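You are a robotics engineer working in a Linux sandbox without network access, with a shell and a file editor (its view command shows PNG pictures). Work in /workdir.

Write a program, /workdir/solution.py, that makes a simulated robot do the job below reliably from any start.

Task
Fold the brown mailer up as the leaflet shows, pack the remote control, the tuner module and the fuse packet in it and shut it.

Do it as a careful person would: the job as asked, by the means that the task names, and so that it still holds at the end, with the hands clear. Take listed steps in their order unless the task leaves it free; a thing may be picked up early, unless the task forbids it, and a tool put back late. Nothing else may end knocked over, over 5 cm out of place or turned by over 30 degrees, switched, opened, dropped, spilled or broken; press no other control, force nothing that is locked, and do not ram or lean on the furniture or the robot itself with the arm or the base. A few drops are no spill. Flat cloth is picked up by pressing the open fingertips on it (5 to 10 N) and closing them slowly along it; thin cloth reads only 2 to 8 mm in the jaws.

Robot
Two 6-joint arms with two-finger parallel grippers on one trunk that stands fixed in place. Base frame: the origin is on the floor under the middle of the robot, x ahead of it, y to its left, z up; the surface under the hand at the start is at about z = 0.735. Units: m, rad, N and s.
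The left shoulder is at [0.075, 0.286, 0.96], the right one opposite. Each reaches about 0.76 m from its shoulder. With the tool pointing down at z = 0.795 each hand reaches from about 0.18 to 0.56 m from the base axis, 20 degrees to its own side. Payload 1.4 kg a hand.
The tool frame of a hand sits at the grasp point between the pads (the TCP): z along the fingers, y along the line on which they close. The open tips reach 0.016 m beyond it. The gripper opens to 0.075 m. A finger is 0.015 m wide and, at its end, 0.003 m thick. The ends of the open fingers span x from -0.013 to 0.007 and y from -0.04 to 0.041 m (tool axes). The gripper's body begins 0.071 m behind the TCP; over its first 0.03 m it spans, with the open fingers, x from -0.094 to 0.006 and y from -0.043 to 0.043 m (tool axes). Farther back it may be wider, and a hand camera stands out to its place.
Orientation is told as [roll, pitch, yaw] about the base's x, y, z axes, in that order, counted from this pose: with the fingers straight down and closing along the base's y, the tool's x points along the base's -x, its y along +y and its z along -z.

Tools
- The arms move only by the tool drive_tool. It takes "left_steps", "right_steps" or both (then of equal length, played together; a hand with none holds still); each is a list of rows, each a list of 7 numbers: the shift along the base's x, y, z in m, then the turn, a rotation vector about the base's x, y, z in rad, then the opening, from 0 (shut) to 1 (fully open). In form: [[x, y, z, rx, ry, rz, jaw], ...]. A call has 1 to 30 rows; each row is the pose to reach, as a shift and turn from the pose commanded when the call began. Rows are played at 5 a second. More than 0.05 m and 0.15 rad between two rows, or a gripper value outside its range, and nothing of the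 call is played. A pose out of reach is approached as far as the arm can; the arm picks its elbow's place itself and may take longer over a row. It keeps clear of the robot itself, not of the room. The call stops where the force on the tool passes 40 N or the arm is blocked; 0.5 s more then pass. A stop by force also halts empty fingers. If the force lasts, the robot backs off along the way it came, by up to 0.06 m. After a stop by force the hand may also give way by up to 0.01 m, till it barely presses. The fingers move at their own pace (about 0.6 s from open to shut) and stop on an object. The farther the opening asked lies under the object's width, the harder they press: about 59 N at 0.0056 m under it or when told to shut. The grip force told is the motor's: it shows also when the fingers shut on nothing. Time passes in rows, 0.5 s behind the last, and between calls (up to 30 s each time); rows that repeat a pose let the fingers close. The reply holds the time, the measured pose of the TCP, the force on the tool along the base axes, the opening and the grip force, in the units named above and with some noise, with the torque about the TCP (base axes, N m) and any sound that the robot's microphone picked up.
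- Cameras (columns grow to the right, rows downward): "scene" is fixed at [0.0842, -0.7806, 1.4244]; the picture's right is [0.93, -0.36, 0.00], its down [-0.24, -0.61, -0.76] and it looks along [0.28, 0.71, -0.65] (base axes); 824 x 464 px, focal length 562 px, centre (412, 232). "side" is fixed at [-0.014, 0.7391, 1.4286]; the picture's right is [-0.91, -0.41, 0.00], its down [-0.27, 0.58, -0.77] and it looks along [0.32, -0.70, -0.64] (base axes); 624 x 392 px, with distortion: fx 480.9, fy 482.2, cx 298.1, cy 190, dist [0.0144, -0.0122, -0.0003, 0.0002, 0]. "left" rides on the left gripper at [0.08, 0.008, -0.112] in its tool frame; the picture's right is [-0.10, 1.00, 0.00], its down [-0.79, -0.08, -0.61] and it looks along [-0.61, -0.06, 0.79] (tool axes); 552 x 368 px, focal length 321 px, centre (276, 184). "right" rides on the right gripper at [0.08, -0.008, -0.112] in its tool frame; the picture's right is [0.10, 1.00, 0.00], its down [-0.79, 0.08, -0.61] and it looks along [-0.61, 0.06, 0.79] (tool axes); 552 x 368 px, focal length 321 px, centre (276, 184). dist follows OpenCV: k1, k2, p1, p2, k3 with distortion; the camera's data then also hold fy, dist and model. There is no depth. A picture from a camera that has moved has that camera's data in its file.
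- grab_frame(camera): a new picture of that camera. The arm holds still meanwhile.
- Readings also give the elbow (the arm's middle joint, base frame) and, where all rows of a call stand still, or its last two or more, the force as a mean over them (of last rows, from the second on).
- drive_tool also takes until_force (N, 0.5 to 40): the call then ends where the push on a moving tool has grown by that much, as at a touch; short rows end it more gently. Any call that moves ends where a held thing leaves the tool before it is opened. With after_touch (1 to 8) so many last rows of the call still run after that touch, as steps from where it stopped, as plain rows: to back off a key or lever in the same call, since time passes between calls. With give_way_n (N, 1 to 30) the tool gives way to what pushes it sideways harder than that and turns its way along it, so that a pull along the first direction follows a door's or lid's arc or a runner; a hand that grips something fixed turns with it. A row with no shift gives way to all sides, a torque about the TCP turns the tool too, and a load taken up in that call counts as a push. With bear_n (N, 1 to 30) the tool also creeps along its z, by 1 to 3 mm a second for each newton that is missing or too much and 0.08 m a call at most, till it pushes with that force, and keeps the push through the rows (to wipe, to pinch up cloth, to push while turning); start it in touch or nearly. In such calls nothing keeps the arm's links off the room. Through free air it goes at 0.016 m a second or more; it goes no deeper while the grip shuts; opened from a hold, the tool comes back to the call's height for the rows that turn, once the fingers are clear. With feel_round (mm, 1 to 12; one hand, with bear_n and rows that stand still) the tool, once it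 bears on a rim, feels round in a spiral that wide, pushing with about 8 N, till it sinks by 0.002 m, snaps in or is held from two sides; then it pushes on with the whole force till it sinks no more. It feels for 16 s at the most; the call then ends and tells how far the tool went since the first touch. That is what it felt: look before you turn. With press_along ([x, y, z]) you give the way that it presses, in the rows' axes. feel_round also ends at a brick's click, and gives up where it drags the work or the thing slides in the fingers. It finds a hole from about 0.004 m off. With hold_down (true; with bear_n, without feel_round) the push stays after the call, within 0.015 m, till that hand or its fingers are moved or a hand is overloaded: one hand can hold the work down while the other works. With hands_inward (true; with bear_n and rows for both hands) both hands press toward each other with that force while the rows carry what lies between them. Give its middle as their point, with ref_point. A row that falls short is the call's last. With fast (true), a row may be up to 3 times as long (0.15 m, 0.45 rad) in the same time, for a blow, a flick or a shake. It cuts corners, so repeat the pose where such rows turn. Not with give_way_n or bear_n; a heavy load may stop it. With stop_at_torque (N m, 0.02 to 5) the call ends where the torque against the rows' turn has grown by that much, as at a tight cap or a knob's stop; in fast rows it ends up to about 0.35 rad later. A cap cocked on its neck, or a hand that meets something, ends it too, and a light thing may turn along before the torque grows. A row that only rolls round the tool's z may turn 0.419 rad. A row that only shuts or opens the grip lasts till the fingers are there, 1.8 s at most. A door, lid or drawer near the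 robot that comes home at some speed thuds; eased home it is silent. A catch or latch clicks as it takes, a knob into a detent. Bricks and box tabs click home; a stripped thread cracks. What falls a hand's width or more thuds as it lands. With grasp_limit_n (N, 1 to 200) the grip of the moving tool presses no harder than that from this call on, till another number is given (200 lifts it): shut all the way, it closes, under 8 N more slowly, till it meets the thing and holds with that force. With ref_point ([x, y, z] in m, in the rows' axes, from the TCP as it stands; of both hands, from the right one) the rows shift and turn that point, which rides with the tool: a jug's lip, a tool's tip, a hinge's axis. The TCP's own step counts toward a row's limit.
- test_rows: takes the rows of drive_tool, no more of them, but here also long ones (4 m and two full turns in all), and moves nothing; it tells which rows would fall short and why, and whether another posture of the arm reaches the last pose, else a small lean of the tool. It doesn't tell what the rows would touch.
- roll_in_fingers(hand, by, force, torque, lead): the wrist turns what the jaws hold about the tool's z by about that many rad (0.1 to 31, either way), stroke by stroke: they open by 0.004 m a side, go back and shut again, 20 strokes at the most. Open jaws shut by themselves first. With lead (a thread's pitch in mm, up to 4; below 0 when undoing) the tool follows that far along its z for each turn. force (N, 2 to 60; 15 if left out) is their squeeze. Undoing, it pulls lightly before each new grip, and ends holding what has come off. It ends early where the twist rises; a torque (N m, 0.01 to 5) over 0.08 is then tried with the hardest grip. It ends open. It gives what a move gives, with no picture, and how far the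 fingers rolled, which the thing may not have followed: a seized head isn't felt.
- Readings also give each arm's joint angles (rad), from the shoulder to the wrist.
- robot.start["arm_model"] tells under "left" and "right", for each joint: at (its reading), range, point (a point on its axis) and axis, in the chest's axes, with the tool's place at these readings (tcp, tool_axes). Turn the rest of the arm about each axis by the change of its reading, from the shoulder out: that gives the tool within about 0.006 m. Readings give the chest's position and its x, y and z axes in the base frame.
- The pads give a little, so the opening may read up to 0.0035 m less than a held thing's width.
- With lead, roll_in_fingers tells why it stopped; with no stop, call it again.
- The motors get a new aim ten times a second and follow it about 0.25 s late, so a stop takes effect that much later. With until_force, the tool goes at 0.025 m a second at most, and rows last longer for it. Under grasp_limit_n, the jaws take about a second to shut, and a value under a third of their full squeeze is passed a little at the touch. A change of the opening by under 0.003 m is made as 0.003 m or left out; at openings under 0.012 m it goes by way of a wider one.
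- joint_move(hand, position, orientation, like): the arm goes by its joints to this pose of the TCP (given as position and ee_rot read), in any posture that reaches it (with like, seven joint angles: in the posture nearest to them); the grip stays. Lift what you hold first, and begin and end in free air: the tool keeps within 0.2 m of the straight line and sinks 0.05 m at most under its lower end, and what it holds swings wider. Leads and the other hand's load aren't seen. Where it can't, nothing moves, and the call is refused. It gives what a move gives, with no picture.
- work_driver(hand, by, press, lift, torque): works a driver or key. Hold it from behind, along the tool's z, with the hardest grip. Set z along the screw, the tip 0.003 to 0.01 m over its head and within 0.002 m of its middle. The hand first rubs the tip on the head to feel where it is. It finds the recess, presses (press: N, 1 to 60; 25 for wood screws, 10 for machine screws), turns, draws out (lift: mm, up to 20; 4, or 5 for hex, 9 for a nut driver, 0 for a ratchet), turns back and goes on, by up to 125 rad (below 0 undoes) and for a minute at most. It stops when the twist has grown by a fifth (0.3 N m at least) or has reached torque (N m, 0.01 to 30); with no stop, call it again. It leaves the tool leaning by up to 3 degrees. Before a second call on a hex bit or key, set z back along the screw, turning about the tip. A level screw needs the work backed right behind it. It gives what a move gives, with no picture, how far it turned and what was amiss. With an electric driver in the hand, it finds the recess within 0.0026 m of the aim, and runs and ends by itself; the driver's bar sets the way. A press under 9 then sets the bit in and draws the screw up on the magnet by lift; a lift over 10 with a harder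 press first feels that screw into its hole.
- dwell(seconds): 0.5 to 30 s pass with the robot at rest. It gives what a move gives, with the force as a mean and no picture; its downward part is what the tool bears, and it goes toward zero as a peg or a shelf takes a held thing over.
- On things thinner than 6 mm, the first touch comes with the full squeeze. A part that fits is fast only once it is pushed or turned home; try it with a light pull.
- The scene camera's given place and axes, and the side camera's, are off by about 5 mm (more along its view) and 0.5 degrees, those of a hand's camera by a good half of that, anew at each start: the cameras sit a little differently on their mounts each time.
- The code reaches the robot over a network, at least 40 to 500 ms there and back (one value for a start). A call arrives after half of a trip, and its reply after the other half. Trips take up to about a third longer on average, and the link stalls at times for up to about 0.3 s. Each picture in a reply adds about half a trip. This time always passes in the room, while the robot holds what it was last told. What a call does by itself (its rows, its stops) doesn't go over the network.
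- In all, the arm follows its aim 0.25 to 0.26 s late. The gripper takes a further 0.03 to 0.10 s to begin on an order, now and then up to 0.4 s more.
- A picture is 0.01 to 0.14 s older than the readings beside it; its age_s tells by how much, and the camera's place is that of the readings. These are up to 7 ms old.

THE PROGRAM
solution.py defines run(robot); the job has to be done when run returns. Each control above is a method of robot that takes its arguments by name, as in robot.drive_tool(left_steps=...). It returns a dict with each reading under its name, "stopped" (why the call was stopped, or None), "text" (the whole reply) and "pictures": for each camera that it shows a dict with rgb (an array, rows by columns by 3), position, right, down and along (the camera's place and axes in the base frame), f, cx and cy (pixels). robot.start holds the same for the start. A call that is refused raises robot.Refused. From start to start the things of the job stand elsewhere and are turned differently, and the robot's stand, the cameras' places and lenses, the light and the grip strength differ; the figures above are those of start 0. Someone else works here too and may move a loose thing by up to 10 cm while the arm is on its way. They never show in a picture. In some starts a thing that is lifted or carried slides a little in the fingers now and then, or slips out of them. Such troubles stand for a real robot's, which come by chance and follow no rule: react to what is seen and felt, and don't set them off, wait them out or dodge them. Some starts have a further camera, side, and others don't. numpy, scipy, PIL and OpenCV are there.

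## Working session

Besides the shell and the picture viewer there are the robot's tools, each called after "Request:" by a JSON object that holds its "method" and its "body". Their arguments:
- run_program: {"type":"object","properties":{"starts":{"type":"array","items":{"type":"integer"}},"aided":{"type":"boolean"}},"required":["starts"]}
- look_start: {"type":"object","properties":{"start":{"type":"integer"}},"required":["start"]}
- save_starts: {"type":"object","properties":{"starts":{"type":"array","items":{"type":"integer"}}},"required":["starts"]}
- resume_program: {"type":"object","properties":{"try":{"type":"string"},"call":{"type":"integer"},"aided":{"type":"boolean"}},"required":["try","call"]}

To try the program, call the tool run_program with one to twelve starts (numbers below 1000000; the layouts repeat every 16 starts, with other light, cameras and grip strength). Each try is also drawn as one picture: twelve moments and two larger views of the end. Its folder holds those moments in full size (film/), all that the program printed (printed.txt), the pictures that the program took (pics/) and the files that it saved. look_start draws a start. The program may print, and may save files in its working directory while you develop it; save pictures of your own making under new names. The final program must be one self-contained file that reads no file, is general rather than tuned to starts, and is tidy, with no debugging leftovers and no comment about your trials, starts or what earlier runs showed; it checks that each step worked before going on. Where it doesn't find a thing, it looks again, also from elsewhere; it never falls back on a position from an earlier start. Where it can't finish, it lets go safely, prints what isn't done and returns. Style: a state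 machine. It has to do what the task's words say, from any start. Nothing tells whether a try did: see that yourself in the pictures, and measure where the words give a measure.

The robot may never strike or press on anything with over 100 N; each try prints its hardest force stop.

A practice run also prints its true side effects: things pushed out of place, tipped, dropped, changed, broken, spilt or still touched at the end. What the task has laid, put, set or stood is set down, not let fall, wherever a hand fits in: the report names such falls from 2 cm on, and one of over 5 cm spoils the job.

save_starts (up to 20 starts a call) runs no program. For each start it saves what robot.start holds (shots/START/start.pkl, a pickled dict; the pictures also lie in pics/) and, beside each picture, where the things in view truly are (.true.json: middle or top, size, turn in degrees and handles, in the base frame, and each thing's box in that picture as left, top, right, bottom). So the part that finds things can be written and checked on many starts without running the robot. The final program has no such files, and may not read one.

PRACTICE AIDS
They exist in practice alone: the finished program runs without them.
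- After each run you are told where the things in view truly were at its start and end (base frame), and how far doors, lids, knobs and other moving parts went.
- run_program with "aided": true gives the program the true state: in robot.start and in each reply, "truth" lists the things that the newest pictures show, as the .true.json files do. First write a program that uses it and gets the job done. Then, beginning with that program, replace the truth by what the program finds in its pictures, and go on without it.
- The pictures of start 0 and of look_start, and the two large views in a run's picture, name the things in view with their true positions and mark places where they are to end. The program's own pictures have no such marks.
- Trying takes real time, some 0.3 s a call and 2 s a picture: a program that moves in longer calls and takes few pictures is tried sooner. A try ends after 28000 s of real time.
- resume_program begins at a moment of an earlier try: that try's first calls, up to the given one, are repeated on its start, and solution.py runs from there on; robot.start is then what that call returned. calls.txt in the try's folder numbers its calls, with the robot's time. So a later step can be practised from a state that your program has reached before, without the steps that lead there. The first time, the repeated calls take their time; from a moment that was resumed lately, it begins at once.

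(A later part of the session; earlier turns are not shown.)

```bash
cd /workdir/dev && cat arm.py
```

```text
# ---------------------------------------------------------------- the arms
STIFFNESS = np.array([80.0, 80.0, 80.0, 10.0, 10.0, 10.0])
PLAY = np.array([0.007, 0.009, 0.009, 0.023, 0.018, 0.018])
PLAY_PER_LOAD = np.array([0, 0.0021, 0.0021, 0, 0, 0])
LAG = np.array([0, 0, 0, 0.42, 0.42, 0.42])
BACKLASH = 0.0022
MOST_ROWS = 30
MIRROR = np.array([1, -1, 1])
TIP = np.array([0.0, 0.0, 0.015])
ERROR_SPREAD = np.array([0.008, 0.012, 0.012, 0.06, 0.04, 0.04, 0.03, 0.03, 0.012] + [0.004] * 3 + [0.005] * 3)


class Trouble(Exception):
    """A step cannot go on as planned."""


def listed(hands):
    return [hands] if hands in HANDS else list(hands)


class Way:
    """A waypoint of the fingertips in the mailer's frame; place, axes and opening carry over where left out."""

    def __init__(self, p=None, R=None, gap=None, force=(0, 0, 0), torque=(0, 0, 0), speed=0.12, swing=False, rows=1):
        self.p, self.R, self.gap, self.load = p, R, gap, np.array([force, torque], float)
        self.speed, self.swing, self.rows = speed, swing, rows

    def mirrored(self):
        return Way(None if self.p is None else self.p * MIRROR,
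                   None if self.R is None else self.R * np.outer(MIRROR, MIRROR),
                   self.gap, self.load[0] * MIRROR, -self.load[1] * MIRROR, self.speed, self.swing, self.rows)


class Arm:
    """One arm: the errors of its readings, and the commands that bring the fingertips where they are wanted."""

    def __init__(self, hand, start):
        self.hand, self.side = hand, SIDE[hand]
        self.errors, self.misfit, self.sights, self.mount_seen = np.zeros(15), 0.0, [], None
        self.parked = self.unsure = False
        self.read(start)
        self.restart(self.q)
        self.gap = self.gap_read
        p, R = fk(hand, self.q)
        view = View(start["pictures"][hand])
        self.mount_p, self.mount_R = R.T @ (view.C - p), R.T @ view.R

    def read(self, reply):
        self.q = joints_from_reading(self.hand, reply[self.hand + "_joint angles"])
        self.gap_read = reply[self.hand + "_finger_gap"]

    def restart(self, q):
        self.command = self.wanted = self.aim = q
        self.heading, self.load = np.zeros(6), np.zeros((2, 3))

    def tcp(self, q, errors=None):
        errors = self.errors if errors is None else errors
        p, R = fk(self.hand, q + errors[:6])
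        return p + errors[6:9], R

    def tip(self, q=None):
        p, R = self.tcp(self.q - BACKLASH * self.heading if q is None else q)
        return p + R @ TIP, R

    def solve(self, p, R, margin=0.03):
        q = ik(self.hand, p - R @ TIP - self.errors[6:9], R)
        if q is None:
            return None
        q = q - self.errors[:6]
        return q if np.all(q > Q_LOW + margin) and np.all(q < Q_HIGH - margin) else None

    def camera(self, q, errors):
        p, R = self.tcp(q, errors)
        return p + R @ (self.mount_p + errors[9:12]), R @ rexp(errors[12:]) @ self.mount_R

    def learn(self, view, info):
        """Refits the errors of the readings with one more measured place of the hand's camera."""
        spread = np.linalg.inv(info) + np.diag(np.repeat([0.0012, 0.004], 3) ** 2)
        self.sights.append((view.q, view.C, view.R, np.linalg.cholesky(np.linalg.inv(spread)).T))
        self.refit()

    def refit(self):
        def misses(errors):
            out = [errors / ERROR_SPREAD]
            if self.mount_seen is not None:
                out.append((self.mount_p + errors[9:12] - self.mount_seen) / 0.0007)
            for q, C, R, weight in self.sights:
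                C_model, R_model = self.camera(q, errors)
                out.append(weight @ np.append(C_model - C, rlog(R_model @ R.T)))
            return np.concatenate(out)

        fit = least_squares(misses, self.errors, x_scale=ERROR_SPREAD, loss="soft_l1", f_scale=2.5, max_nfev=8)
        self.errors, self.misfit = fit.x, fit.cost

    def lead(self, q, load):
        """The command that brings the soft, rubbing joints to q while the fingertips exert a force and a torque."""
        step = q - self.aim
        self.heading = np.clip(self.heading + step / 0.002, -1, 1)
        self.aim, self.load = q, load
        points, axes, p, R = chain(self.hand, q + self.errors[:6])
        push = ((np.cross(p + R @ TIP - points, load[0]) + load[1]) * axes).sum(1)
        play = PLAY + BACKLASH + PLAY_PER_LOAD * np.abs(push - gravity_torque(points, axes, R))
        return np.clip(q + play * self.heading + LAG * step + push / STIFFNESS, Q_LOW + 0.012, Q_HIGH - 0.012)

    def row(self, step):
        (p0, R0), (p, R) = fk(self.hand, self.command), fk(self.hand, step[:6])
        return [*(p - p0).tolist(), *rlog(R @ R0.T).tolist(), float(np.clip(step[6] / 0.075, 0, 1))]


class Rig:
    """Both arms and the cameras, worked in the frame of the mailer, which is mirrored for the right hand."""

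    def __init__(self, robot):
        self.robot = robot
        self.arms = {hand: Arm(hand, robot.start) for hand in HANDS}
        self.pose, self.board = np.zeros(3), None
        self.fixed = {name: None for name in robot.start["pictures"] if name not in HANDS}
        self.greys = {}
        self.heard = ""

    def take(self, reply):
        for arm in self.arms.values():
            arm.read(reply)
        self.heard += reply["text"]
        return reply

    def resync(self, hand):
        """Gives the arm a known command again, at the place where it stands."""
        arm = self.arms[hand]
        p, R = fk(hand, np.clip(arm.q, Q_LOW + 0.06, Q_HIGH - 0.06))
        self.take(self.robot.joint_move(hand=hand, position=p.tolist(),
                                        orientation=Rot.from_matrix(R @ DOWN).as_euler("xyz").tolist()))
        arm.restart(ik(hand, p, R))
        arm.unsure = False

    def own(self, hand, p, R):
        """A place and axes of the robot's frame as a hand's waypoints give them."""
        (origin, B), m = place(self.pose), MIRROR ** (hand == "right")
        return B.T @ (p - origin) * m, B.T @ R * np.outer(m, m)

    def at(self, hand, aimed=False):
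        """Place and axes of a hand's fingertips, as read or as last aimed."""
        arm = self.arms[hand]
        return self.own(hand, *arm.tip(arm.aim if aimed else None))

    def reaches(self, hand, *ways, margin=0.06):
        origin, B = place(self.pose)
        ways = [way if hand == "left" else way.mirrored() for way in ways]
        return all(self.arms[hand].solve(B @ way.p + origin, B @ way.R, margin) is not None for way in ways)

    def stretch(self, arm, way, state):
        """The straight piece from state to a waypoint: its rows needed, its sampler and its end."""
        origin, B = place(self.pose)
        q0, load0, gap0 = state
        p0, R0 = arm.tip(q0)
        p1 = p0 if way.p is None else B @ way.p + origin
        R1 = R0 if way.R is None else B @ way.R
        if way.swing:
            nearby = p1 + np.outer((0, -0.008, 0.008, -0.016, 0.016, -0.024, -0.032), unit(p1 - chain(arm.hand, q0)[0][0]))
            p1 = next((p for p in nearby if arm.solve(p, R1, -0.06) is not None), p1)
        load1, gap1, turn = way.load @ B.T, gap0 if way.gap is None else way.gap, rlog(R1 @ R0.T)

        def joints(u):
            q = arm.solve(p0 + u * (p1 - p0), rexp(u * turn) @ R0, -0.1)
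            if q is None:
                raise Trouble(f"the {arm.hand} hand does not reach {np.round(p1, 3)}")
            return q

        q1 = joints(1)

        def sampler(u):
            return q0 + u * (q1 - q0) if way.swing else joints(u), load0 + u * (load1 - load0), gap0 + u * (gap1 - gap0)

        rows = max(way.rows, 5 * np.linalg.norm(p1 - p0) / way.speed, np.linalg.norm(turn) / 0.135)
        return int(np.ceil(rows)), sampler, (q1, load1, gap1)

    def go(self, hands, *ways):
        """Takes one hand or both through the same waypoints."""
        self.move(dict.fromkeys(listed(hands), ways))

    def move(self, ways):
        """Takes each hand through its own waypoints; the hands pass theirs together."""
        ways = {self.arms[hand]: [way if hand == "left" else way.mirrored() for way in ways[hand]] for hand in ways}
        states, samples, plan = [(arm.aim, arm.load, arm.gap) for arm in ways], [], []
        for together in zip(*ways.values()):
            rows, samplers, states = zip(*map(self.stretch, ways, together, states))
            samples += [[sampler((i + 1) / max(rows)) for sampler in samplers] for i in range(max(rows))]
        for sample in samples + samples[-1:]:
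            for arm, (q, load, gap) in zip(ways, sample):
                arm.wanted, arm.gap, arm.parked = arm.lead(q, load), gap, False
            plan.append([np.append(arm.wanted, arm.gap) for arm in self.arms.values()])
        self.play(np.array(plan), list(ways))

    def play(self, plan, moving):
        """Sends both arms' joint commands and openings. A stop unloads both arms, which then take up their plan gently."""
        arms, stops, single = list(self.arms.values()), 0, 0
        while len(plan):
            rows, last = [], np.array([np.append(arm.command, gap) for arm, gap in zip(arms, plan[0, :, 6])])
            for step in plan:
                n = 1 + int(max(row_size(arm.hand, a[:6], b[:6]) for arm, a, b in zip(arms, last, step)))
                rows += list(np.linspace(last, step, n + 1)[1:])
                last = step
            plan, steps, count = np.array(rows), {}, 1 if single > 0 else MOST_ROWS
            for j, arm in enumerate(arms):
                if arm in moving or not np.allclose(arm.command, arm.wanted):
                    steps[arm.hand + "_steps"] = [arm.row(row) for row in plan[:count, j]]
            reply = self.take(self.robot.drive_tool(**steps))
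            why = reply["stopped"]
            for arm, row in zip(arms, plan[:count][-1]):
                arm.command = row[:6]
                if why or arm.hand + " hand out of reach" in reply["text"]:
                    arm.command, arm.unsure = arm.q, True
            if not why:
                plan, single = plan[count:], single - 1
                continue
            stops += 1 if "left the tool" in why else 3
            if stops >= 8:
                for arm in arms:
                    arm.restart(arm.q)
                raise Trouble(why.split(";")[0])
            plan = plan[min(int(re.search(r"row (\d+)", why + " row 1")[1]), len(plan)) - 1:]
            here = np.array([np.append(arm.q, gap) for arm, gap in zip(arms, plan[0, :, 6])])
            single = 7 if "blocked" in why else 0
            plan = np.concatenate([np.linspace(here, plan[0], max(single, 3) + 1)[1:-1], plan])

    def look(self, camera):
        """A new picture, with its camera where it truly is and the robot's own parts hidden."""
        view = View(self.robot.grab_frame(camera=camera)["pictures"][camera])
        view.grey, view.board = self.greys.get(camera), self.board
        view.loose = (0.0015, 0.006) if camera in HANDS else (0.001, 0.001)
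        if camera in HANDS:
            arm = self.arms[camera]
            R = view.R @ arm.mount_R.T
            q = ik(camera, view.C - R @ arm.mount_p, R)
            arm.q = arm.q if q is None else q
            view.q = arm.q - BACKLASH * arm.heading
            view.C, view.R = arm.camera(view.q, arm.errors)
        elif self.fixed[camera]:
            view.C, view.R = self.fixed[camera]
        for hand, arm in self.arms.items():
            joints, axes, p, R = chain(hand, arm.q + arm.errors[:6])
            joints, p = joints + arm.errors[6:9], p + arm.errors[6:9]
            view.hide_gripper(p, R, arm.gap_read, 3 if hand != camera else 24 if arm.mount_seen is None else 6)
            if hand != camera:
                view.hide_arm(joints, axes, p, R)
        return view

    def calibrate(self):
        """Finds the flat blank and measures the arms and the cameras against it. Tells whether that worked."""
        for hand, arm in self.arms.items():
            arm.sights, arm.mount_seen = [], None
            self.resync(hand)
        self.pose = search_blank(self.look("scene"), (0.4, 0), 0.25, np.radians(np.arange(-24, 25, 3)))
        origin, B = place(self.pose)
        self.board = BOARD @ B.T + origin
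        back = (0.36 - self.pose[0], -self.pose[1], 0)
        seen = {hand: [] for hand in HANDS}
        for p, z, x in (((0.0, 0.14, 0.17), (0.1, -0.15, -1), (-1, 0.7, 0)),
                        ((-0.02, 0.10, 0.11), (0.0, -0.8, -1), (-1, 0, 0)),
                        ((0.08, 0.11, 0.11), (0.5, -0.5, -1), (-0.4, 1, 0)),
                        ((0.03, 0.15, 0.12), (-0.05, -0.2, -1), (0.3, 1, 0)),
                        ((-0.05, 0.21, 0.18), (0.15, -0.35, -1), (-0.4, 1, 0))):
            self.move({hand: [Way(p + 0.6 * MIRROR ** (hand == "right") * back, tool(z, x), 0.075, speed=0.22, swing=True)]
                       for hand in HANDS})
            for hand, arm in self.arms.items():
                view = self.look(hand)
                seen[hand].append(view)
                if len(arm.sights) < 2:
                    found = search_blank(view, self.pose[:2], 0.08, self.pose[2] + np.radians(np.arange(-9, 10, 3)))
                    (o1, B1), (o0, B0) = place(found), place(self.pose)
                    view.C, view.R = B0 @ B1.T @ (view.C - o1) + o0, B0 @ B1.T @ view.R
                info = fit_camera(view, self.pose, (24, 16, 10, 6, 4, 3, 2, 2))
                if info is not None:
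                    arm.learn(view, info)
                    self.greys[hand] = board_tint(view, self.pose)
        for hand, arm in self.arms.items():
            arm.mount_seen = find_tips(seen[hand], arm.mount_p, arm.mount_R)
            arm.refit()
        for camera in self.fixed:
            view = self.look(camera)
            if fit_camera(view, self.pose, (12, 8, 6, 4, 3, 2, 2), (0.008, 0.012)) is not None:
                self.fixed[camera], self.greys[camera] = (view.C, view.R), board_tint(view, self.pose)
        return all(len(arm.sights) > 2 and arm.mount_seen is not None and arm.misfit < 40 for arm in self.arms.values())

    def views(self, hands=()):
        """Pictures from the fixed cameras, the parked hands and these hands."""
        cameras = [name for name in self.greys if name not in HANDS or name in hands or self.arms[name].parked]
        return [self.look(camera) for camera in cameras]


def row_size(hand, a, b):
    """The step between two commands, as a share of the longest row allowed."""
    (p0, R0), (p1, R1) = fk(hand, a), fk(hand, b)
    return max(np.linalg.norm(p1 - p0) / 0.048, np.linalg.norm(rlog(R1 @ R0.T)) / 0.146)
```

```bash
cd /workdir/dev && sed -n 1,330p ops.py
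```

```text
# ---------------------------------------------------------------- the hands' work
X, Y, Z = np.eye(3)
OTHER = {"left": "right", "right": "left"}
LID = ("lid", "flap", "left wing", "right wing")
PRESS_X = 0.41
LID_X = 0.4
HAND_PARTS = np.array([(0.092, 0, -0.143), (-0.085, 0.03, -0.1), (-0.085, -0.03, -0.1), (0, 0.045, -0.08), (0, -0.045, -0.08)])
LOOKOUTS = ((None, None), ((-0.05, 0.39, 0.205), 0.075), ((-0.12, 0.33, 0.205), 0), ((0.04, 0.32, 0.19), 0.075),
            ((-0.04, 0.52, 0.19), 0.075), ((-0.12, 0.33, 0.205), 0.075), ((0.03, 0.42, 0.19), 0))
PALM_EDGE = np.array([0.007, 0, -0.079])


def across(out=0.0, pitch=0.0):
    """Left tool axes, closing along y, camera toward the robot; the hand leans outward and toward the robot."""
    return rx(-np.radians(out)) @ ry(-np.radians(pitch)) @ DOWN


def along(out=0.0, pitch=0.0):
    """Left tool axes, closing along x, camera outward; the hand leans outward and toward the robot."""
    return ry(-np.radians(pitch)) @ rx(-np.radians(out)) @ rz(-np.pi / 2) @ DOWN


def at(x, y, z):
    return np.array([x, y, z]) / 1000


def sole(R):
    """How far the lowest corner of the shut fingertips lies under their middle."""
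    return -min((R @ at(x, y, 1))[2] for x in (-6, 7) for y in (-3, 3)) * Z


def landing(p, force):
    """Waypoints that set the fingertips down gently at p and then press."""
    return [Way(p + 0.016 * Z), Way(p + 0.006 * Z, speed=0.05), Way(p, speed=0.016), Way(force=-3 * Z, rows=2),
            Way(force=-force * Z, rows=1 + force // 12)]


class Work:
    """What all the handwork shares. Lengths given to at() are in mm; angles of creases and leans are in degrees."""

    def __init__(self, rig):
        self.rig, self.go = rig, rig.go
        self.angles = dict.fromkeys(NAMES[1:], 0.0)
        self.fast, self.carried = set(), set()
        self.held = None

    def figures(self):
        x, y, yaw = self.rig.pose
        return np.array([1000 * x, 1000 * y, np.degrees(yaw), *self.angles.values()])

    def see(self, bent=(), spread=10, hands=()):
        """Measures the mailer's place and creases; those in bent are expected at new angles."""
        self.angles.update(bent)
        for moved, others in ((5, 3), (36, 3), (12, 15)):
            loose = [0.3 if name in self.fast else 2 if "top" in name else max(spread * (name in bent), others)
                     for name in self.angles]
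            fit = Fit(self.rig.views(hands), self.figures(), np.array([moved, moved, moved / 3, *loose]))
            if fit.quality > 0.55:
                x, y, yaw = fit.figures[:3]
                self.rig.pose = np.array([x / 1000, y / 1000, np.radians(yaw)])
                self.angles = dict(zip(self.angles, fit.figures[3:]))
                return
            parked = [hand for hand in HANDS if self.rig.arms[hand].parked]
            if parked:
                self.park(parked, 0, at(moved, 10, 25))
        raise Trouble("the mailer is not to be made out")

    def bend(self, hand):
        return self.angles[hand + " top"] + self.angles[hand + " inner"]

    def check_card(self, hands):
        if not all(0.001 < self.rig.arms[hand].gap_read < 0.008 for hand in listed(hands)):
            raise Trouble("the jaws have missed the card")

    def park(self, hands, rise=60, aside=0.0):
        """Draws the hands back to where their cameras overlook the mailer."""
        rig, ways = self.rig, {}
        if "back" in self.fast:
            rest = Way(at(-55, 235, 185) + aside, rz(0.25) @ along(38, 6), 0.075, speed=0.25, swing=True)
        else:
            rest = Way(at(-60, 205, 185) + aside, rz(0.42) @ along(22), 0.075, speed=0.25, swing=True)
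        for hand in listed(hands):
            p, R = rig.at(hand, True)
            up = unit(Z - R[:, 2]) * rise / 1000 * (not rig.arms[hand].parked)
            share = next((share for share in (1, 0.6, 0.3) if rig.reaches(hand, Way(p + share * up, R), margin=-0.05)), 0)
            ways[hand] = [Way(rows=2), Way(p + share * up), rest]
        rig.move(ways)
        for hand in ways:
            arm = rig.arms[hand]
            if arm.unsure or np.abs(arm.q - arm.command).max() > 0.065:
                rig.resync(hand)
            arm.parked = True

    def let_go(self, hands, gap=0.03):
        self.go(hands, Way(gap=gap, rows=2))
        self.park(hands)


class Folding(Work):
    """The handwork that turns the flat blank into a tray."""

    def slide(self, shift):
        """Pushes the flat blank along x by the edges of both side flaps."""
        way, R = np.sign(shift) * X, along(8, -14 * np.sign(shift))
        start = at(0, 205, 0) - 0.064 * way + sole(R)
        end = start + (0.0095 + abs(shift)) * way
        self.go(HANDS, Way(start + 0.04 * Z, R, 0, speed=0.25, swing=True), *landing(start, 2.5),
                Way(force=2.5 * (way - Z)), Way(end, force=2.5 * (way - Z), speed=0.05),
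                Way(force=2.5 * (way - Z), rows=2), Way(end - 0.01 * way + 0.004 * Z), Way(end - 0.01 * way + 0.04 * Z))
        self.rig.pose = self.rig.pose + shift * X
        self.park(HANDS)
        self.see()

    def hold(self, hand, x, y, out=33, force=22):
        """Presses the mailer on the board with both fingertips."""
        R = along(out)
        p = at(x, y, 3) + sole(R)
        self.go(hand, Way(p + 0.07 * Z, R, 0.07, speed=0.25, swing=True), *landing(p, force))

    def pry(self, hand, hinge, inward, length, R, push=6.0, start=0.0, top=55, moment=0.04):
        """Lifts a flat panel by pushing on its edge, so that it keeps a slope that a finger gets under."""
        start, top = np.radians([start, top])
        depth = np.clip(length * np.sin(start), 0, 0.022)

        def edge(angle):
            return hinge + length * (Z * np.sin(angle) - inward * np.cos(angle)) - 0.002 * inward - depth * Z + sole(R)

        def load(angle):
            lift = moment / length * min(1, (angle - start) / (0.25 + start))
            return inward * (push * np.cos(angle) + lift * np.sin(angle)) + Z * (lift * np.cos(angle) - push * np.sin(angle))

        first = edge(start) - 0.01 * inward
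        over = first + 0.016 * inward + 0.055 * Z
        self.go(hand, Way(over, R, 0, speed=0.25, swing=True), *landing(first, 3),
                Way(edge(start), force=3.5 * inward - 3 * Z, speed=0.04),
                Way(force=5 * inward - 2 * Z, rows=2), Way(force=push * inward - 2 * Z, rows=push // 4), Way(force=load(start)),
                *[Way(edge(a), force=load(a), speed=0.05) for a in np.linspace(start, top, 6)[1:]],
                Way(edge(top) - 0.02 * inward), Way(first + 0.026 * Z), Way(over))
        self.park(hand, 25)

    def back_ear(self, hand):
        """Pries a back ear up and lays it flat on its wall, so that it stays nearly square to it."""
        name = hand + " back ear"
        pitch = next((p for p in range(0, 40, 5) if self.rig.reaches(hand, Way(at(105, 110, 0), across(-18, p)))), 40)
        for push in (6, 6, 8, 7):
            if self.angles[name] > 17:
                break
            self.pry(hand, at(86, 95, 0), -Y, 0.051, across(-18, pitch), push, max(self.angles[name], 0), 64)
            self.see({name: 18})
        R, start = across(38, pitch), self.angles[name]
        if start < 12:
            raise Trouble("a back ear does not come off the board")

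        def under(angle, push=0.0, off=0.0):
            if angle < 50:
                p = on("left back ear", at(86, 146, 0), {"left back ear": angle}) + 0.009 * R[:, 2] + 0.002 * R[:, 1]
            else:
                p = on("left back ear", at(86, 135, -3), {"left back ear": angle})
            normal = rx(np.radians(max(angle, 45))) @ Z
            return Way(p - off * normal, R, force=push * normal, speed=0.05 if angle < 70 else 0.09)

        first = under(start).p
        self.go(hand, Way(first + at(0, 26, 35), R, 0, speed=0.25, swing=True), Way(first + at(0, 18, 0), speed=0.06),
                under(start), *[under(a, 2) for a in np.linspace(start + 8, 75, 4)],
                *[under(a, 1) for a in (100, 125, 150, 172)], Way(force=-3 * Z, rows=5),
                *[under(a, 0, 0.003) for a in (150, 120, 90, 65)], Way(at(80, 150, 80)))
        self.park(hand, 0)
        self.see({name: 88}, 25)

    def pry_side(self, hand):
        """Bends an inner wall up far enough for the jaws to take it."""
        for push in (6, 7, 8, 6):
            if self.bend(hand) > 22:
                return
            self.pry(hand, at(0, 174, 0), -Y, 0.07, across(-18), push, max(self.bend(hand), 0), 76, 0.07)
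            self.see({hand + " top": 4, hand + " inner": 20})

    def front_wall(self, hand):
        """Pries the stiff front wall off the board, pushing nearly in line with the hand that holds the mailer."""
        for pitch, push in ((-8, 12), (-13, 13), (-5, 14), (-17, 12), (-10, 16), (-13, 10), (-8, 14)):
            angle = self.angles["front"]
            if angle > 21:
                return
            if angle < 2.2:
                self.pry(hand, at(-56.5, 24, 0), X, 0.0705, along(21, pitch), push, 0, 35, 0.22)
            else:
                self.pry(hand, at(-56.5, 24, 0), X, 0.0705, along(21, -5), 7, angle, 64, 0.22)
            self.see({"front": angle + 8})
        raise Trouble("the front wall does not come off the board")

    def overfold_front(self, hand):
        start = self.angles["front"]

        def push(angle, R, share=1.0):
            turn = ry(np.radians(angle))
            if angle < 90:
                p, force = on("front", at(-127, 60, 1.5), {"front": angle}) - at(3, 0, 22), (3, 0, 3.1)
            else:
                p, force = on("front", at(-108, 60, -3), {"front": angle}), (1, 0, 5)
            return Way(p + sole(R), R, force=turn @ force * share, speed=0.08)

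        R = along(16, -4)
        first = push(start, R).p
        self.go(hand, Way(first + at(-10, 0, 25), R, 0, speed=0.25, swing=True), Way(first - 0.008 * X, speed=0.06),
                Way(first, force=3 * X, speed=0.04, rows=2),
                *[push(a, R) for a in np.linspace(start, 88, 6)[1:]], *[push(a, along(25, 5)) for a in (105, 122, 138)],
                Way(force=6 * (X - Z), rows=15), *[push(a, along(25, 5), 0) for a in (125, 100)],
                Way(at(-85, 60, 60)))
        for aside in (25, 75):
            self.park(hand, 60, at(aside, 0, 0))
            self.see({"front": 76}, 16)
            if self.angles["front"] > 63:
                return

    def pinch_front(self, hand):
        """Holds the front wall upright and the mailer down."""
        def grip(wall, rise=0.0, **more):
            return Way(on("front", at(-90, 42, 1.5), {"front": wall}) + rise * Z, along(35, 90 - wall), **more)

        wall = max(self.angles["front"], 66)
        self.go(hand, grip(wall - 8, 0.06, gap=0.05, speed=0.25, swing=True), grip(wall), Way(gap=0, rows=4),
                grip(86, rows=2), Way(force=-14 * Z, rows=2))
        self.check_card(hand)

    def front_ear(self, hand):
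        """Leads a front ear round with one finger, then pinches it flat on its wall so that it stays square to it."""
        def pin(angle, gap, pitch, push=3.0):
            R, turn = along(30, pitch), rz(-np.radians(angle))
            p = at(-56.5, 95, 18 + angle / 15) + turn @ at(-2 - 5 * np.sin(np.radians(angle)), 32, 0)
            return Way(p - R[:, 1] * gap / 2000, R, gap / 1000, push * turn[:, 0], speed=0.06, rows=2)

        start = min(self.angles[hand + " front ear"], 50)
        first = pin(start, 36, 16, 0).p + rz(-np.radians(start)) @ at(-18, 6, 0)
        lean = next((lean for lean in range(16, 0, -2) if self.rig.reaches(hand, Way(first, along(30, lean)), margin=0)), 0)
        self.go(hand, Way(first + at(0, -4, 35), along(26, lean - 4), 0.036, speed=0.25, swing=True),
                Way(first, along(30, lean), speed=0.08), pin(start, 36, lean, 0),
                *[pin(a, 36 + a / 5, lean * (1 - a / 96)) for a in np.linspace(start, 100, 5)[1:]],
                pin(118, 56, 0), pin(134, 52, 0), pin(148, 38, 0, 2), pin(162, 22, 0, 1), pin(174, 8, 0, 0), Way(rows=4),
                pin(140, 44, 0, 0), pin(105, 56, 0, 0), Way(at(-52, 115, 26)))
        self.park(hand)
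        self.see({hand + " front ear": 90}, 30)

    def spread_ears(self, hand):
        """Pushes ears that lean into the tray back out to the side wall's crease."""
        ears = (hand + " front ear", hand + " back ear")
        for y in (83, 90, 97, None):
            if max(self.angles[ear] for ear in ears) < 100:
                return
            if y is None:
                raise Trouble("an ear keeps leaning into the tray")
            self.go(hand, Way(at(-8, 150, 120), along(27, 12), 0.03, speed=0.25, swing=True), Way(at(-5, 70, 90)),
                    Way(at(-1, 48, 42)), Way(at(-1, y, 42), force=Y, speed=0.05), Way(force=Y, rows=2),
                    Way(at(-1, 62, 42)), Way(at(-5, 80, 100)))
            self.park(hand, 0)
            self.see(dict.fromkeys(ears, 84), 15)

    def ear_grip(self, wall, slant, back=0.0, out=20, **more):
        """Waypoint of a hand on a back ear, with the fingers at a slant to the back wall's normal."""
        R = ry(-np.radians(wall)) @ across(out, -slant)
        p = on("left back ear", at(94, 117, 1.5), {"back": wall, "left back ear": 90 - out})
        return Way(p - back * R[:, 2], R, **more)

    def raise_back(self):
        """Raises the back wall by its ears stroke by stroke, and ends pressing the ears down on the base."""
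        grip, rig = self.ear_grip, self.rig

        def widest(wall, back=0.0):
            return next((s for s in range(42, -30, -2)
                         if all(rig.reaches(hand, grip(wall, s), grip(wall, s, back, 12)) for hand in HANDS)), -30)

        def stroke(start, top, slant, out=20):
            return [grip(a, slant, 0, np.interp(a, (56, 76), (20, out)), force=-np.interp(a, (65, 87), (2, 5)) * Z,
                         torque=-0.15 * Y, rows=2) for a in np.linspace(start, top, 6)[1:]]

        wall, y = self.angles["back"], rig.pose[1]
        goal = np.array([PRESS_X, y - np.clip(y, -0.04, 0.04) * (wall < 15), 0])
        slant = widest(wall, 0.04)
        self.go(HANDS, grip(wall, slant - 8, 0.055, 12, gap=0.04, speed=0.25, swing=True), grip(wall, slant, 0.02, 12),
                grip(wall, slant, speed=0.06), Way(gap=0, rows=4))
        for _ in range(3):
            self.check_card(HANDS)
            if slant >= 40 and abs(rig.pose[0] - PRESS_X) < 0.012:
                break
            top = min(slant + 54, 80)
            rest = 0.55 * top
            self.go(HANDS, *stroke(wall, top, slant), *[grip(a, slant) for a in np.linspace(top, rest, 3)[1:]])
            if rig.pose is not goal:
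                lifted = Way(grip(rest, slant).p + 0.006 * Z, speed=0.06)
                self.go(HANDS, lifted)
                rig.pose = goal
                self.go(HANDS, lifted, grip(rest, slant))
            wall = next((a for a in np.linspace(rest, top - 14, 4) if widest(a - 3) >= 42), rest)
            bear = {"force": -2 * Z * (wall > rest), "torque": -0.005 * (wall - rest) * Y}
            self.go(HANDS, grip((rest + wall) / 2, slant, **bear), grip(wall, slant, **bear))
            slant = widest(wall - 3)
            for hand in HANDS:
                self.go(hand, Way(gap=0.02, rows=3), grip(wall, slant), Way(gap=0, rows=4), Way(**bear))
        self.go(HANDS, *stroke(wall, 87, slant, 3), grip(89, slant, 0, 2, force=-10 * Z, torque=-0.1 * Y, rows=4))
        self.angles.update({"back": 88, "left back ear": 87, "right back ear": 87})
        self.check_card(HANDS)
        self.see()

    def span(self, hand):
        """Keeps both long walls upright: the palm drags the front ear down, then the fingertips pinch the back ear."""
        R = across(0, 45)

        def palm(wall, push=(0, 0, 0), rise=0.0, pinch=0.0, **more):
            p = on("left front ear", at(-124, 110, 1.5), {"front": wall, "left front ear": 90}) + rise * Z
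            return Way(p - R @ PALM_EDGE, R, force=push - pinch * Z, torque=np.cross(R @ PALM_EDGE, push), **more)

        wall = self.angles["front"] - 2
        self.go(hand, Way(gap=0.044, rows=2), palm(wall, rise=0.018, speed=0.08), palm(wall, rise=0.005, gap=0.034, rows=2),
                palm(wall, (1, 0, -4), rows=2), palm(wall, (4, 0, -6)), palm(90, (4, 0, -7), rows=5), palm(90, (3, 0, -10), rows=3),
                palm(90, (3, 0, -9), gap=0, rows=4), palm(90, (2, 0, -8), pinch=12, rows=3))
        self.check_card(hand)

    def lift_side(self, hand):
        """Creases an outer wall by carrying its inner wall up and part of the way back."""
        def grip(outer, bend, back=0.0, **more):
            R = across(90 - outer - bend, 22)
            p = on("left inner", at(-14, 220, 1.5), {"left outer": outer, "left top": 5, "left inner": bend - 5})
            return Way(p - back * R[:, 2], R, **more)

        outer = self.angles[hand + " outer"]
        bend = max(36 - outer, self.angles[hand + " top"] + self.angles[hand + " inner"])
        self.go(hand, grip(outer, bend + 8, 0.05, gap=0.04, speed=0.25, swing=True), grip(outer, bend, 0.034),
                grip(outer, bend, speed=0.08), Way(gap=0, rows=4))
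        self.check_card(hand)
```

```bash
cd /workdir/dev && sed -n 331,610p ops.py
```

```text
        self.go(hand, *[grip(a, b, force=rx(np.radians(a)) @ (0, 0, 2)) for a, b in np.linspace((outer, bend), (82, 8), 7)[1:]],
                Way(rows=2), grip(60, 18), grip(36, 24), Way(gap=0.04, rows=2), grip(36, 24, 0.055), Way(at(-30, 240, 135)))
        self.see({hand + " outer": 37, hand + " top": 3, hand + " inner": 19}, 8, [hand])

    def roll_side(self, hand):
        """Pushes the outer wall upright and backs it with one finger while the other rolls the inner wall down."""
        def corner(outer, top, inner, pitch=34, back=0.0, push=(0, 0)):
            angles = {"left outer": outer, "left top": top, "left inner": inner}
            upper = on("left inner", at(14, 227, -1), angles)
            span = on("left outer", at(14, 123, 0), angles) - upper
            gap, R = min(0.07, np.linalg.norm(span)), across(min(56, np.degrees(np.arctan2(-span[2], span[1]))), pitch)
            return Way(upper + R[:, 1] * gap / 2 + back * Y, R, gap, (0, -push[0], -push[1]), speed=0.06 + 2 * back, rows=2)

        outer, top, inner = (self.angles[f"{hand} {name}"] for name in ("outer", "top", "inner"))
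        self.go(hand, corner(outer, top, inner, 15, 0.05), corner(outer, top, inner, 20, 0.015),
                corner(outer + 8, 8, inner + 7, 25, push=(1, 0)), corner(65, 10, 34, push=(1, 0)), corner(89, 10, 36, push=(2, 1)),
                corner(89, 12, 62, push=(2, 3)), corner(89, 15, 85, push=(2, 3)), corner(89, 17, 105, push=(2, 3)),
                corner(89, 22, 120, push=(2, 3)), corner(89, 40, 120, push=(2, 3)), self.astride(2, 14, z=26))

    def astride(self, force, gap, rows=3, z=15):
        """Waypoint of a hand astride a side wall, with its palm bearing on the wall's top."""
        R = across(0, 34)
        return Way(at(14, 98.5 - gap / 2, z), R, gap / 1000, (0, -1, -force),
                   np.cross(R @ PALM_EDGE, -force * Z) * (z < 20), rows=rows)

    def lock_side(self, hand):
        """Works the top crease, then sweeps the tabs over their slots under load and presses till they click."""
        press, self.rig.heard = self.astride, ""
        for attempt, force in enumerate((29, 31, 33, 31, 33, 35)):
            if attempt % 2 == 0:
                self.go(hand, press(15, 14, 4), press(15, 34, 2), press(force, 34), press(force, 25), press(force, 34),
                        press(3, 34), press(3, 14))
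            self.go(hand, press(force - 4, 14, 6), press(force - 4, 14, 2), press(force - 4, 7, 4), press(force - 4, 16),
                    press(force + 1, 16, 2), press(force + 1, 16), press(10, 16))
            if "click" in self.rig.heard:
                return
        raise Trouble("the tabs do not click home")

    def close_side(self, hand):
        self.spread_ears(hand)
        self.lift_side(hand)
        self.roll_side(hand)
        self.lock_side(hand)
        locked = [f"{hand} {part}" for part in ("front ear", "back ear", "outer", "top", "inner")]
        self.angles.update(dict.fromkeys(locked, 90.0))
        self.fast.update(locked)

    def centre(self):
        """Carries the tray by its side walls to where both hands reach its lid."""
        def grip(z, gap, **more):
            return Way(at(0, 94.5, z), across(4, 30), gap, **more)

        self.go(HANDS, grip(110, 0.045, speed=0.25, swing=True), grip(48, 0.045), Way(gap=0.0085, rows=1), Way(rows=3), grip(52, None))
        self.rig.pose = np.array([LID_X, np.clip(self.rig.pose[1], -0.02, 0.02), 0.0])
        self.go(HANDS, grip(52, None, speed=0.06), grip(47, None), Way(gap=0.04, rows=3), grip(100, None))
        self.park(HANDS)
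        self.see()


class Packing(Work):
    """The handwork that brings the things into the tray."""

    def locate(self, views, name, centre, reach, floor=BOARD_Z, **limits):
        """Where a thing lies on a floor of this height and its yaw, or None."""
        top, shape = floor + THINGS[name][2], Shape(self.figures())
        for view in views:
            shape.cover(view, top)
        found = find_thing(views, name, np.append(centre[:2], top), np.broadcast_to(reach, 2), **limits)
        return found and (np.append(found[0][:2], floor + 0.002), found[1])

    def in_tray(self, name, level):
        return self.locate(self.rig.views(), name, self.rig.pose, (0.04, 0.07), BOARD_Z + CARD + LAYER * level)

    def search(self, name):
        """Yields likely places of a thing on the board, as the hands' cameras see it from one lookout after another."""
        barred = [(self.rig.pose, 0.085)]
        for i, (lookout, gap) in enumerate(LOOKOUTS):
            if lookout is not None:
                self.go(HANDS, Way(lookout, along(-12, 14), gap, speed=0.25, swing=True))
            found = self.locate(self.rig.views(HANDS), name, self.rig.board.mean(0), (0.245, 0.56),
                                least=0.34 - 0.025 * i, barred=barred)
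            if found:
                yield found
                barred.append((found[0], 0.03))

    def choose_grasp(self, hand, spot, yaw):
        """The most upright grasp across a lying thing's width and the axes with which it goes into the tray, or None."""
        rig = self.rig
        origin, B = place(rig.pose)
        outward = unit([spot[0] - 0.06, spot[1] - 0.3 * SIDE[hand], 0])
        options = [(abs(lean - 5) + 2.5 * abs(tilt) - 4 * np.cos(yaw + turn) - 5000 * spare, lean, tilt, turn, spare)
                   for lean in range(-25, 46, 5) for tilt in range(-30, 31, 5) for turn in (0, np.pi)
                   for spare in (0.02, 0.004)]
        for _, lean, tilt, turn, spare in sorted(options):
            R = rz(yaw + turn) @ across(tilt, lean)
            parts, beyond = spot + HAND_PARTS @ R.T, spot + spare * outward
            near = np.abs((parts - origin) @ B)
            if (parts[:, 0].min() > 0.17 + spare and not np.any((near[:, 0] < 0.095) & (near[:, 1] < 0.185))
                    and all(rig.arms[hand].solve(p, R, 0.1) is not None for p in (spot, beyond, beyond + 0.05 * Z))
                    and rig.reaches(hand, Way(at(-6, 0, 100), along(lean, 12)), margin=0)):
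                return (*rig.own(hand, spot, R), along(lean, 12))
        return None

    def pick(self, name):
        """Takes a thing up from the board. Gives the hand and its axes for the tray, or None if it is not there."""
        for found in self.search(name):
            hand = "left" if found[0][1] > self.rig.pose[1] else "right"
            self.park(OTHER[hand], 0)
            self.go(hand, Way(at(-30, 290, 150), speed=0.25))
            found = self.look_closely(hand, name, found)
            grasp = found and self.choose_grasp(hand, *found)
            if grasp:
                (p, R, over_tray), width = grasp, THINGS[name][0]
                p = p + sole(R) + abs(R[2, 1]) * width / 2 * Z
                self.go(hand, Way(p + 0.04 * Z, R, swing=True), Way(p + 0.015 * Z), Way(p, speed=0.04),
                        Way(gap=width - 0.007, rows=3), Way(rows=2), Way(p + 0.02 * Z, speed=0.06))
                self.held = (hand, name, Way(p, R))
                self.check_held()
                return hand, over_tray
            self.park(hand, 40)
        return None

    def check_held(self):
        hand, name, _ = self.held
        if abs(self.rig.arms[hand].gap_read - THINGS[name][0]) > 0.0045:
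            raise Trouble(f"the {name} is not squarely in the jaws")

    def carry_in(self, hand, R):
        self.go(hand, Way(self.rig.at(hand, True)[0] + 0.025 * Z), Way(at(-30, 280, 110), R, speed=0.15, swing=True))
        self.check_held()
        self.carried.add(self.held[1])
        self.go(hand, Way(at(-6, 0, 100), speed=0.15))
        self.check_held()

    def lay(self, hand, name, level, R):
        """Sets the held thing down in the middle of the tray."""
        rest = at(8, 0, 9 + 16 * level) + sole(R)
        self.go(hand, Way(rest + 0.012 * Z), Way(rest, speed=0.025), Way(rows=2))
        self.held = None
        self.go(hand, Way(gap=THINGS[name][0] + 0.009), Way(rows=2), Way(at(-6, 0, 100)), Way(at(-30, 150, 120), speed=0.25))
        self.park(hand, 0)
        self.see()

    def straighten(self, name, level):
        """Moves a thing to the middle of the tray if it is seen to lie in the way of the lid's wings or flap."""
        width, length, _ = THINGS[name]
        for _ in range(3):
            found = self.in_tray(name, level)
            if not found:
                return
            p, R = self.rig.own("left", found[0], rz(found[1] % np.pi - np.pi / 2))
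            if np.all((np.abs(p) + np.abs(R) @ [width / 2, length / 2, 0])[:2] < (0.042, 0.081)):
                return
            p, R = p + sole(along(5, 12)) + 0.004 * Z, R @ along(5, 12)
            self.go("left", Way(at(-30, 150, 120), R, width + 0.022, speed=0.25, swing=True), Way(at(-6, 0, 100)),
                    Way(p + 0.025 * Z), Way(p, speed=0.04), Way(gap=width - 0.007, rows=3), Way(rows=2), Way(p + 0.008 * Z),
                    Way(at(8, 0, 20 + 16 * level), along(5, 12), speed=0.04))
            self.lay("left", name, level, along(5, 12))


class Closing(Work):
    """The handwork on the lid."""

    def edge_grip(self, panel, point, slant, angles, back=0.0, **more):
        """Waypoint of a hand whose jaws take the lid's flap or wing between them, from above and outside."""
        angles = {"back": 90, **angles}
        slant = np.radians(slant)
        R = folded(angles)[panel][0] @ rz(slant) @ tool(-X, Y)
        return Way(on(panel, point, angles) - back * R[:, 2], R, **more)

    def crease_wings(self):
        def grip(wing, back=0.0, **more):
            return self.edge_grip("left wing", at(184, 122, 1.5), 70, {"left wing": wing}, back, **more)

        self.go(HANDS, grip(0, 0.06, gap=0.06, speed=0.25, swing=True), grip(0), Way(gap=0, rows=4), Way(force=-3 * Z))
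        self.check_card(HANDS)
        for hand in HANDS:
            self.go(hand, *[grip(a, force=-3 * Z, torque=0.14 * Z) for a in np.linspace(0, 110, 9)[1:]],
                    Way(force=-3 * Z, torque=0.14 * Z, rows=2), *[grip(a, force=-3 * Z) for a in (95, 80, 65, 52)])
        self.go(HANDS, Way(gap=0.024, rows=2), grip(52, 0.05))
        self.park(HANDS, 0)
        self.see({"left wing": 51, "right wing": 51})

    def flatten_wings(self, hands):
        def pin(wing, off=0.0):
            tip = on("left wing", at(180, 130, -off), {"back": 90, "left wing": wing})
            gap, R = min(0.07, 0.062 - tip[0] + 0.012 * (wing < 110)), along(np.interp(wing, (60, 150), (58, 72)))
            return Way(tip + X * gap / 2, R, gap, speed=0.08)

        start = min(self.angles[hand + " wing"] for hand in hands)
        self.go(hands, Way(at(38, 170, 145), along(55), 0.03, speed=0.2, swing=True), pin(start, 14),
                *[pin(a) for a in (*np.linspace(start, 105, 5), 120, 135, 150, 165)], Way(rows=15))
        self.go(hands, *[pin(a, 4) for a in (140, 115, 90)], Way(at(30, 150, 145)))
        self.park(hands, 0)
        self.see({hand + " wing": 91 for hand in hands})

    def crease_flap(self, hand, force):
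        """Turns the flap over in the jaws as far as the wrist goes, then opens them and pushes on with the upper finger."""
        def grip(flap, back=0.0, lid=0.0, **more):
            return self.edge_grip("flap", at(286, 35, 1.5), 50, {"flap": flap, "lid": lid}, back, **more)

        def push(flap, gap, share=1.0, rows=2):
            R, load = grip(72).R, share * force * (np.interp(flap, (74, 100), (0.08, 0.3)) * X - Z)
            upper = R[:, 1] * np.sign(R[2, 1]) * (gap - 3) / 2000
            return Way(grip(flap).p - upper, R, gap / 1000, load, speed=0.06, rows=rows)

        lid, flap = self.angles["lid"], min(self.angles["flap"], 74 - self.angles["lid"])
        self.go(hand, Way(at(-10, 200, 250), speed=0.25), grip(flap, 0.065, lid, gap=0.06, speed=0.25, swing=True),
                grip(flap, 0, lid), Way(gap=0, rows=4))
        self.check_card(hand)
        self.go(hand, *[grip(a, 0, b, force=(0.5, 0, -4.5), torque=-0.16 * Y) for a, b in np.linspace((flap, lid), (74, 0), 8)])
        self.go(hand, push(74, 14), push(85, 24), push(98, 32), push(110, 36), push(110, 36, rows=3))
        self.go(hand, push(90, 32, 0.4), push(74, 30, 0), grip(58), grip(58, 0.06), Way(at(-40, 190, 230), speed=0.25))
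        self.park(hand, 0)
        self.see({"lid": 0, "flap": 55})

    def tuck(self, hand):
        """Takes the lid's end between the fingertips, so that one bends the flap in while the other leads the lid down."""
        def corner(lid, flap, pitch, force, spare=0.0, spot=283):
            angles, R = {"back": 90, "lid": lid, "flap": flap}, along(np.interp(flap, (60, 105), (44, 32)), pitch)
            tip, crease = on("flap", at(spot, 20, 0), angles), on("lid", at(237, 20, 0), angles)
            normal = folded(angles)["lid"][0][:, 2]
            gap = (tip - crease) @ normal / -(R[:, 1] @ normal) + spare
            backward = np.interp(flap, (55, 90), (0, 0.28)) * (pitch == 0)
            return Way(tip + R[:, 1] * gap / 2 + sole(along(32)), R, gap, force * (backward * X - Z), speed=0.06)

        def press(lid, force, off=0.0):
            R = along(32)
            p = on("lid", at(208, 20, -off), {"back": 90, "lid": lid})
            return Way(p - 0.03 * X + sole(R), R, 0.06, -force * Z, speed=0.06)

        lid, flap = self.angles["lid"], self.angles["flap"]
        first = corner(lid, flap, 0, 0, 0.016, 288)
        bending = [(lid + 2, a) for a in np.linspace(flap, 108, 6)[1:]]
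        self.go(hand, Way(first.p + at(0, 115, 14), first.R, first.gap, speed=0.25, swing=True), Way(first.p + at(4, 0, 12)), first,
                *[corner(b, a, 0, min(4.5, (a - flap) / 6), 0.014, 288) for b, a in bending],
                corner(lid + 4, 116, 0, 4.5, 0.006, 285), *[corner(lid + 7, 119, 0, 4.5)] * 2)
        self.see({"lid": lid + 10, "flap": 120}, 6)
        p, R = self.rig.at(hand)
        reach = p - R[:, 1] * self.rig.arms[hand].gap_read / 2 - sole(R) - on("lid", at(237, 20, 0), self.angles)
        if np.degrees(np.arctan2(-reach[0], reach[2])) - self.angles["lid"] < 113 or np.hypot(reach[0], reach[2]) < 0.035:
            self.go(hand, *[corner(b, a, 0, 0, 0.02, 288) for b, a in bending[::-1]], Way(first.p + at(0, 115, 14)))
            self.angles.update({"lid": lid + 8, "flap": 58})
            raise Trouble("the flap did not bend far enough")
        self.go(hand, *[corner(a, 119, 0.6 * a, 3.5, -0.002) for a in np.linspace(lid + 18, 46, 4)],
                *[corner(a, 119, 0.6 * a, 2.5, -0.003) for a in (54, 60, 64)])
        self.go(hand, press(69, 3), press(80, 5), press(91, 8), Way(force=-10 * Z, rows=10), press(90, 0), press(90, 0, 50))
        self.park(hand)
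        self.see(dict.fromkeys(LID, 90), 20)

    def press_lid(self, hand):
        R = along(25, 3)
        p = at(-32, 10, 73) + sole(R)
        self.go(hand, Way(p + 0.07 * Z, R, 0, speed=0.25, swing=True), Way(p + 0.03 * Z), Way(p, force=-6 * Z, speed=0.05),
                Way(force=-18 * Z, rows=4), Way(force=-18 * Z, rows=5), Way(rows=2), Way(p + 0.04 * Z))
        self.park(hand)
        self.see()

    def look_closely(self, hand, name, found):
        """Checks the place of a thing from just above it; gives the place as it is seen there, or None."""
        rig, length = self.rig, THINGS[name][1]
        for _ in range(3):
            spot, grasp = found[0], self.choose_grasp(hand, *found)
            if not grasp:
                return None
            p, R, _ = grasp
            above, aside = p - 0.07 * R[:, 2] + 0.005 * Z, unit(R[:, 0] * (1, 1, 0))
            ways = [Way(above + shift * aside, R, 0.075, speed=0.25, swing=True) for shift in (length / 2 - 0.04, 0, -0.02)]
            self.go(hand, next((way for way in ways if rig.reaches(hand, way)), ways[1]))
            found = self.locate([rig.look(hand)], name, spot, 0.11) or self.locate(rig.views([hand]), name, spot, 0.13)
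            if not found or np.linalg.norm(found[0] - spot) < 0.016:
                break
        return found
```

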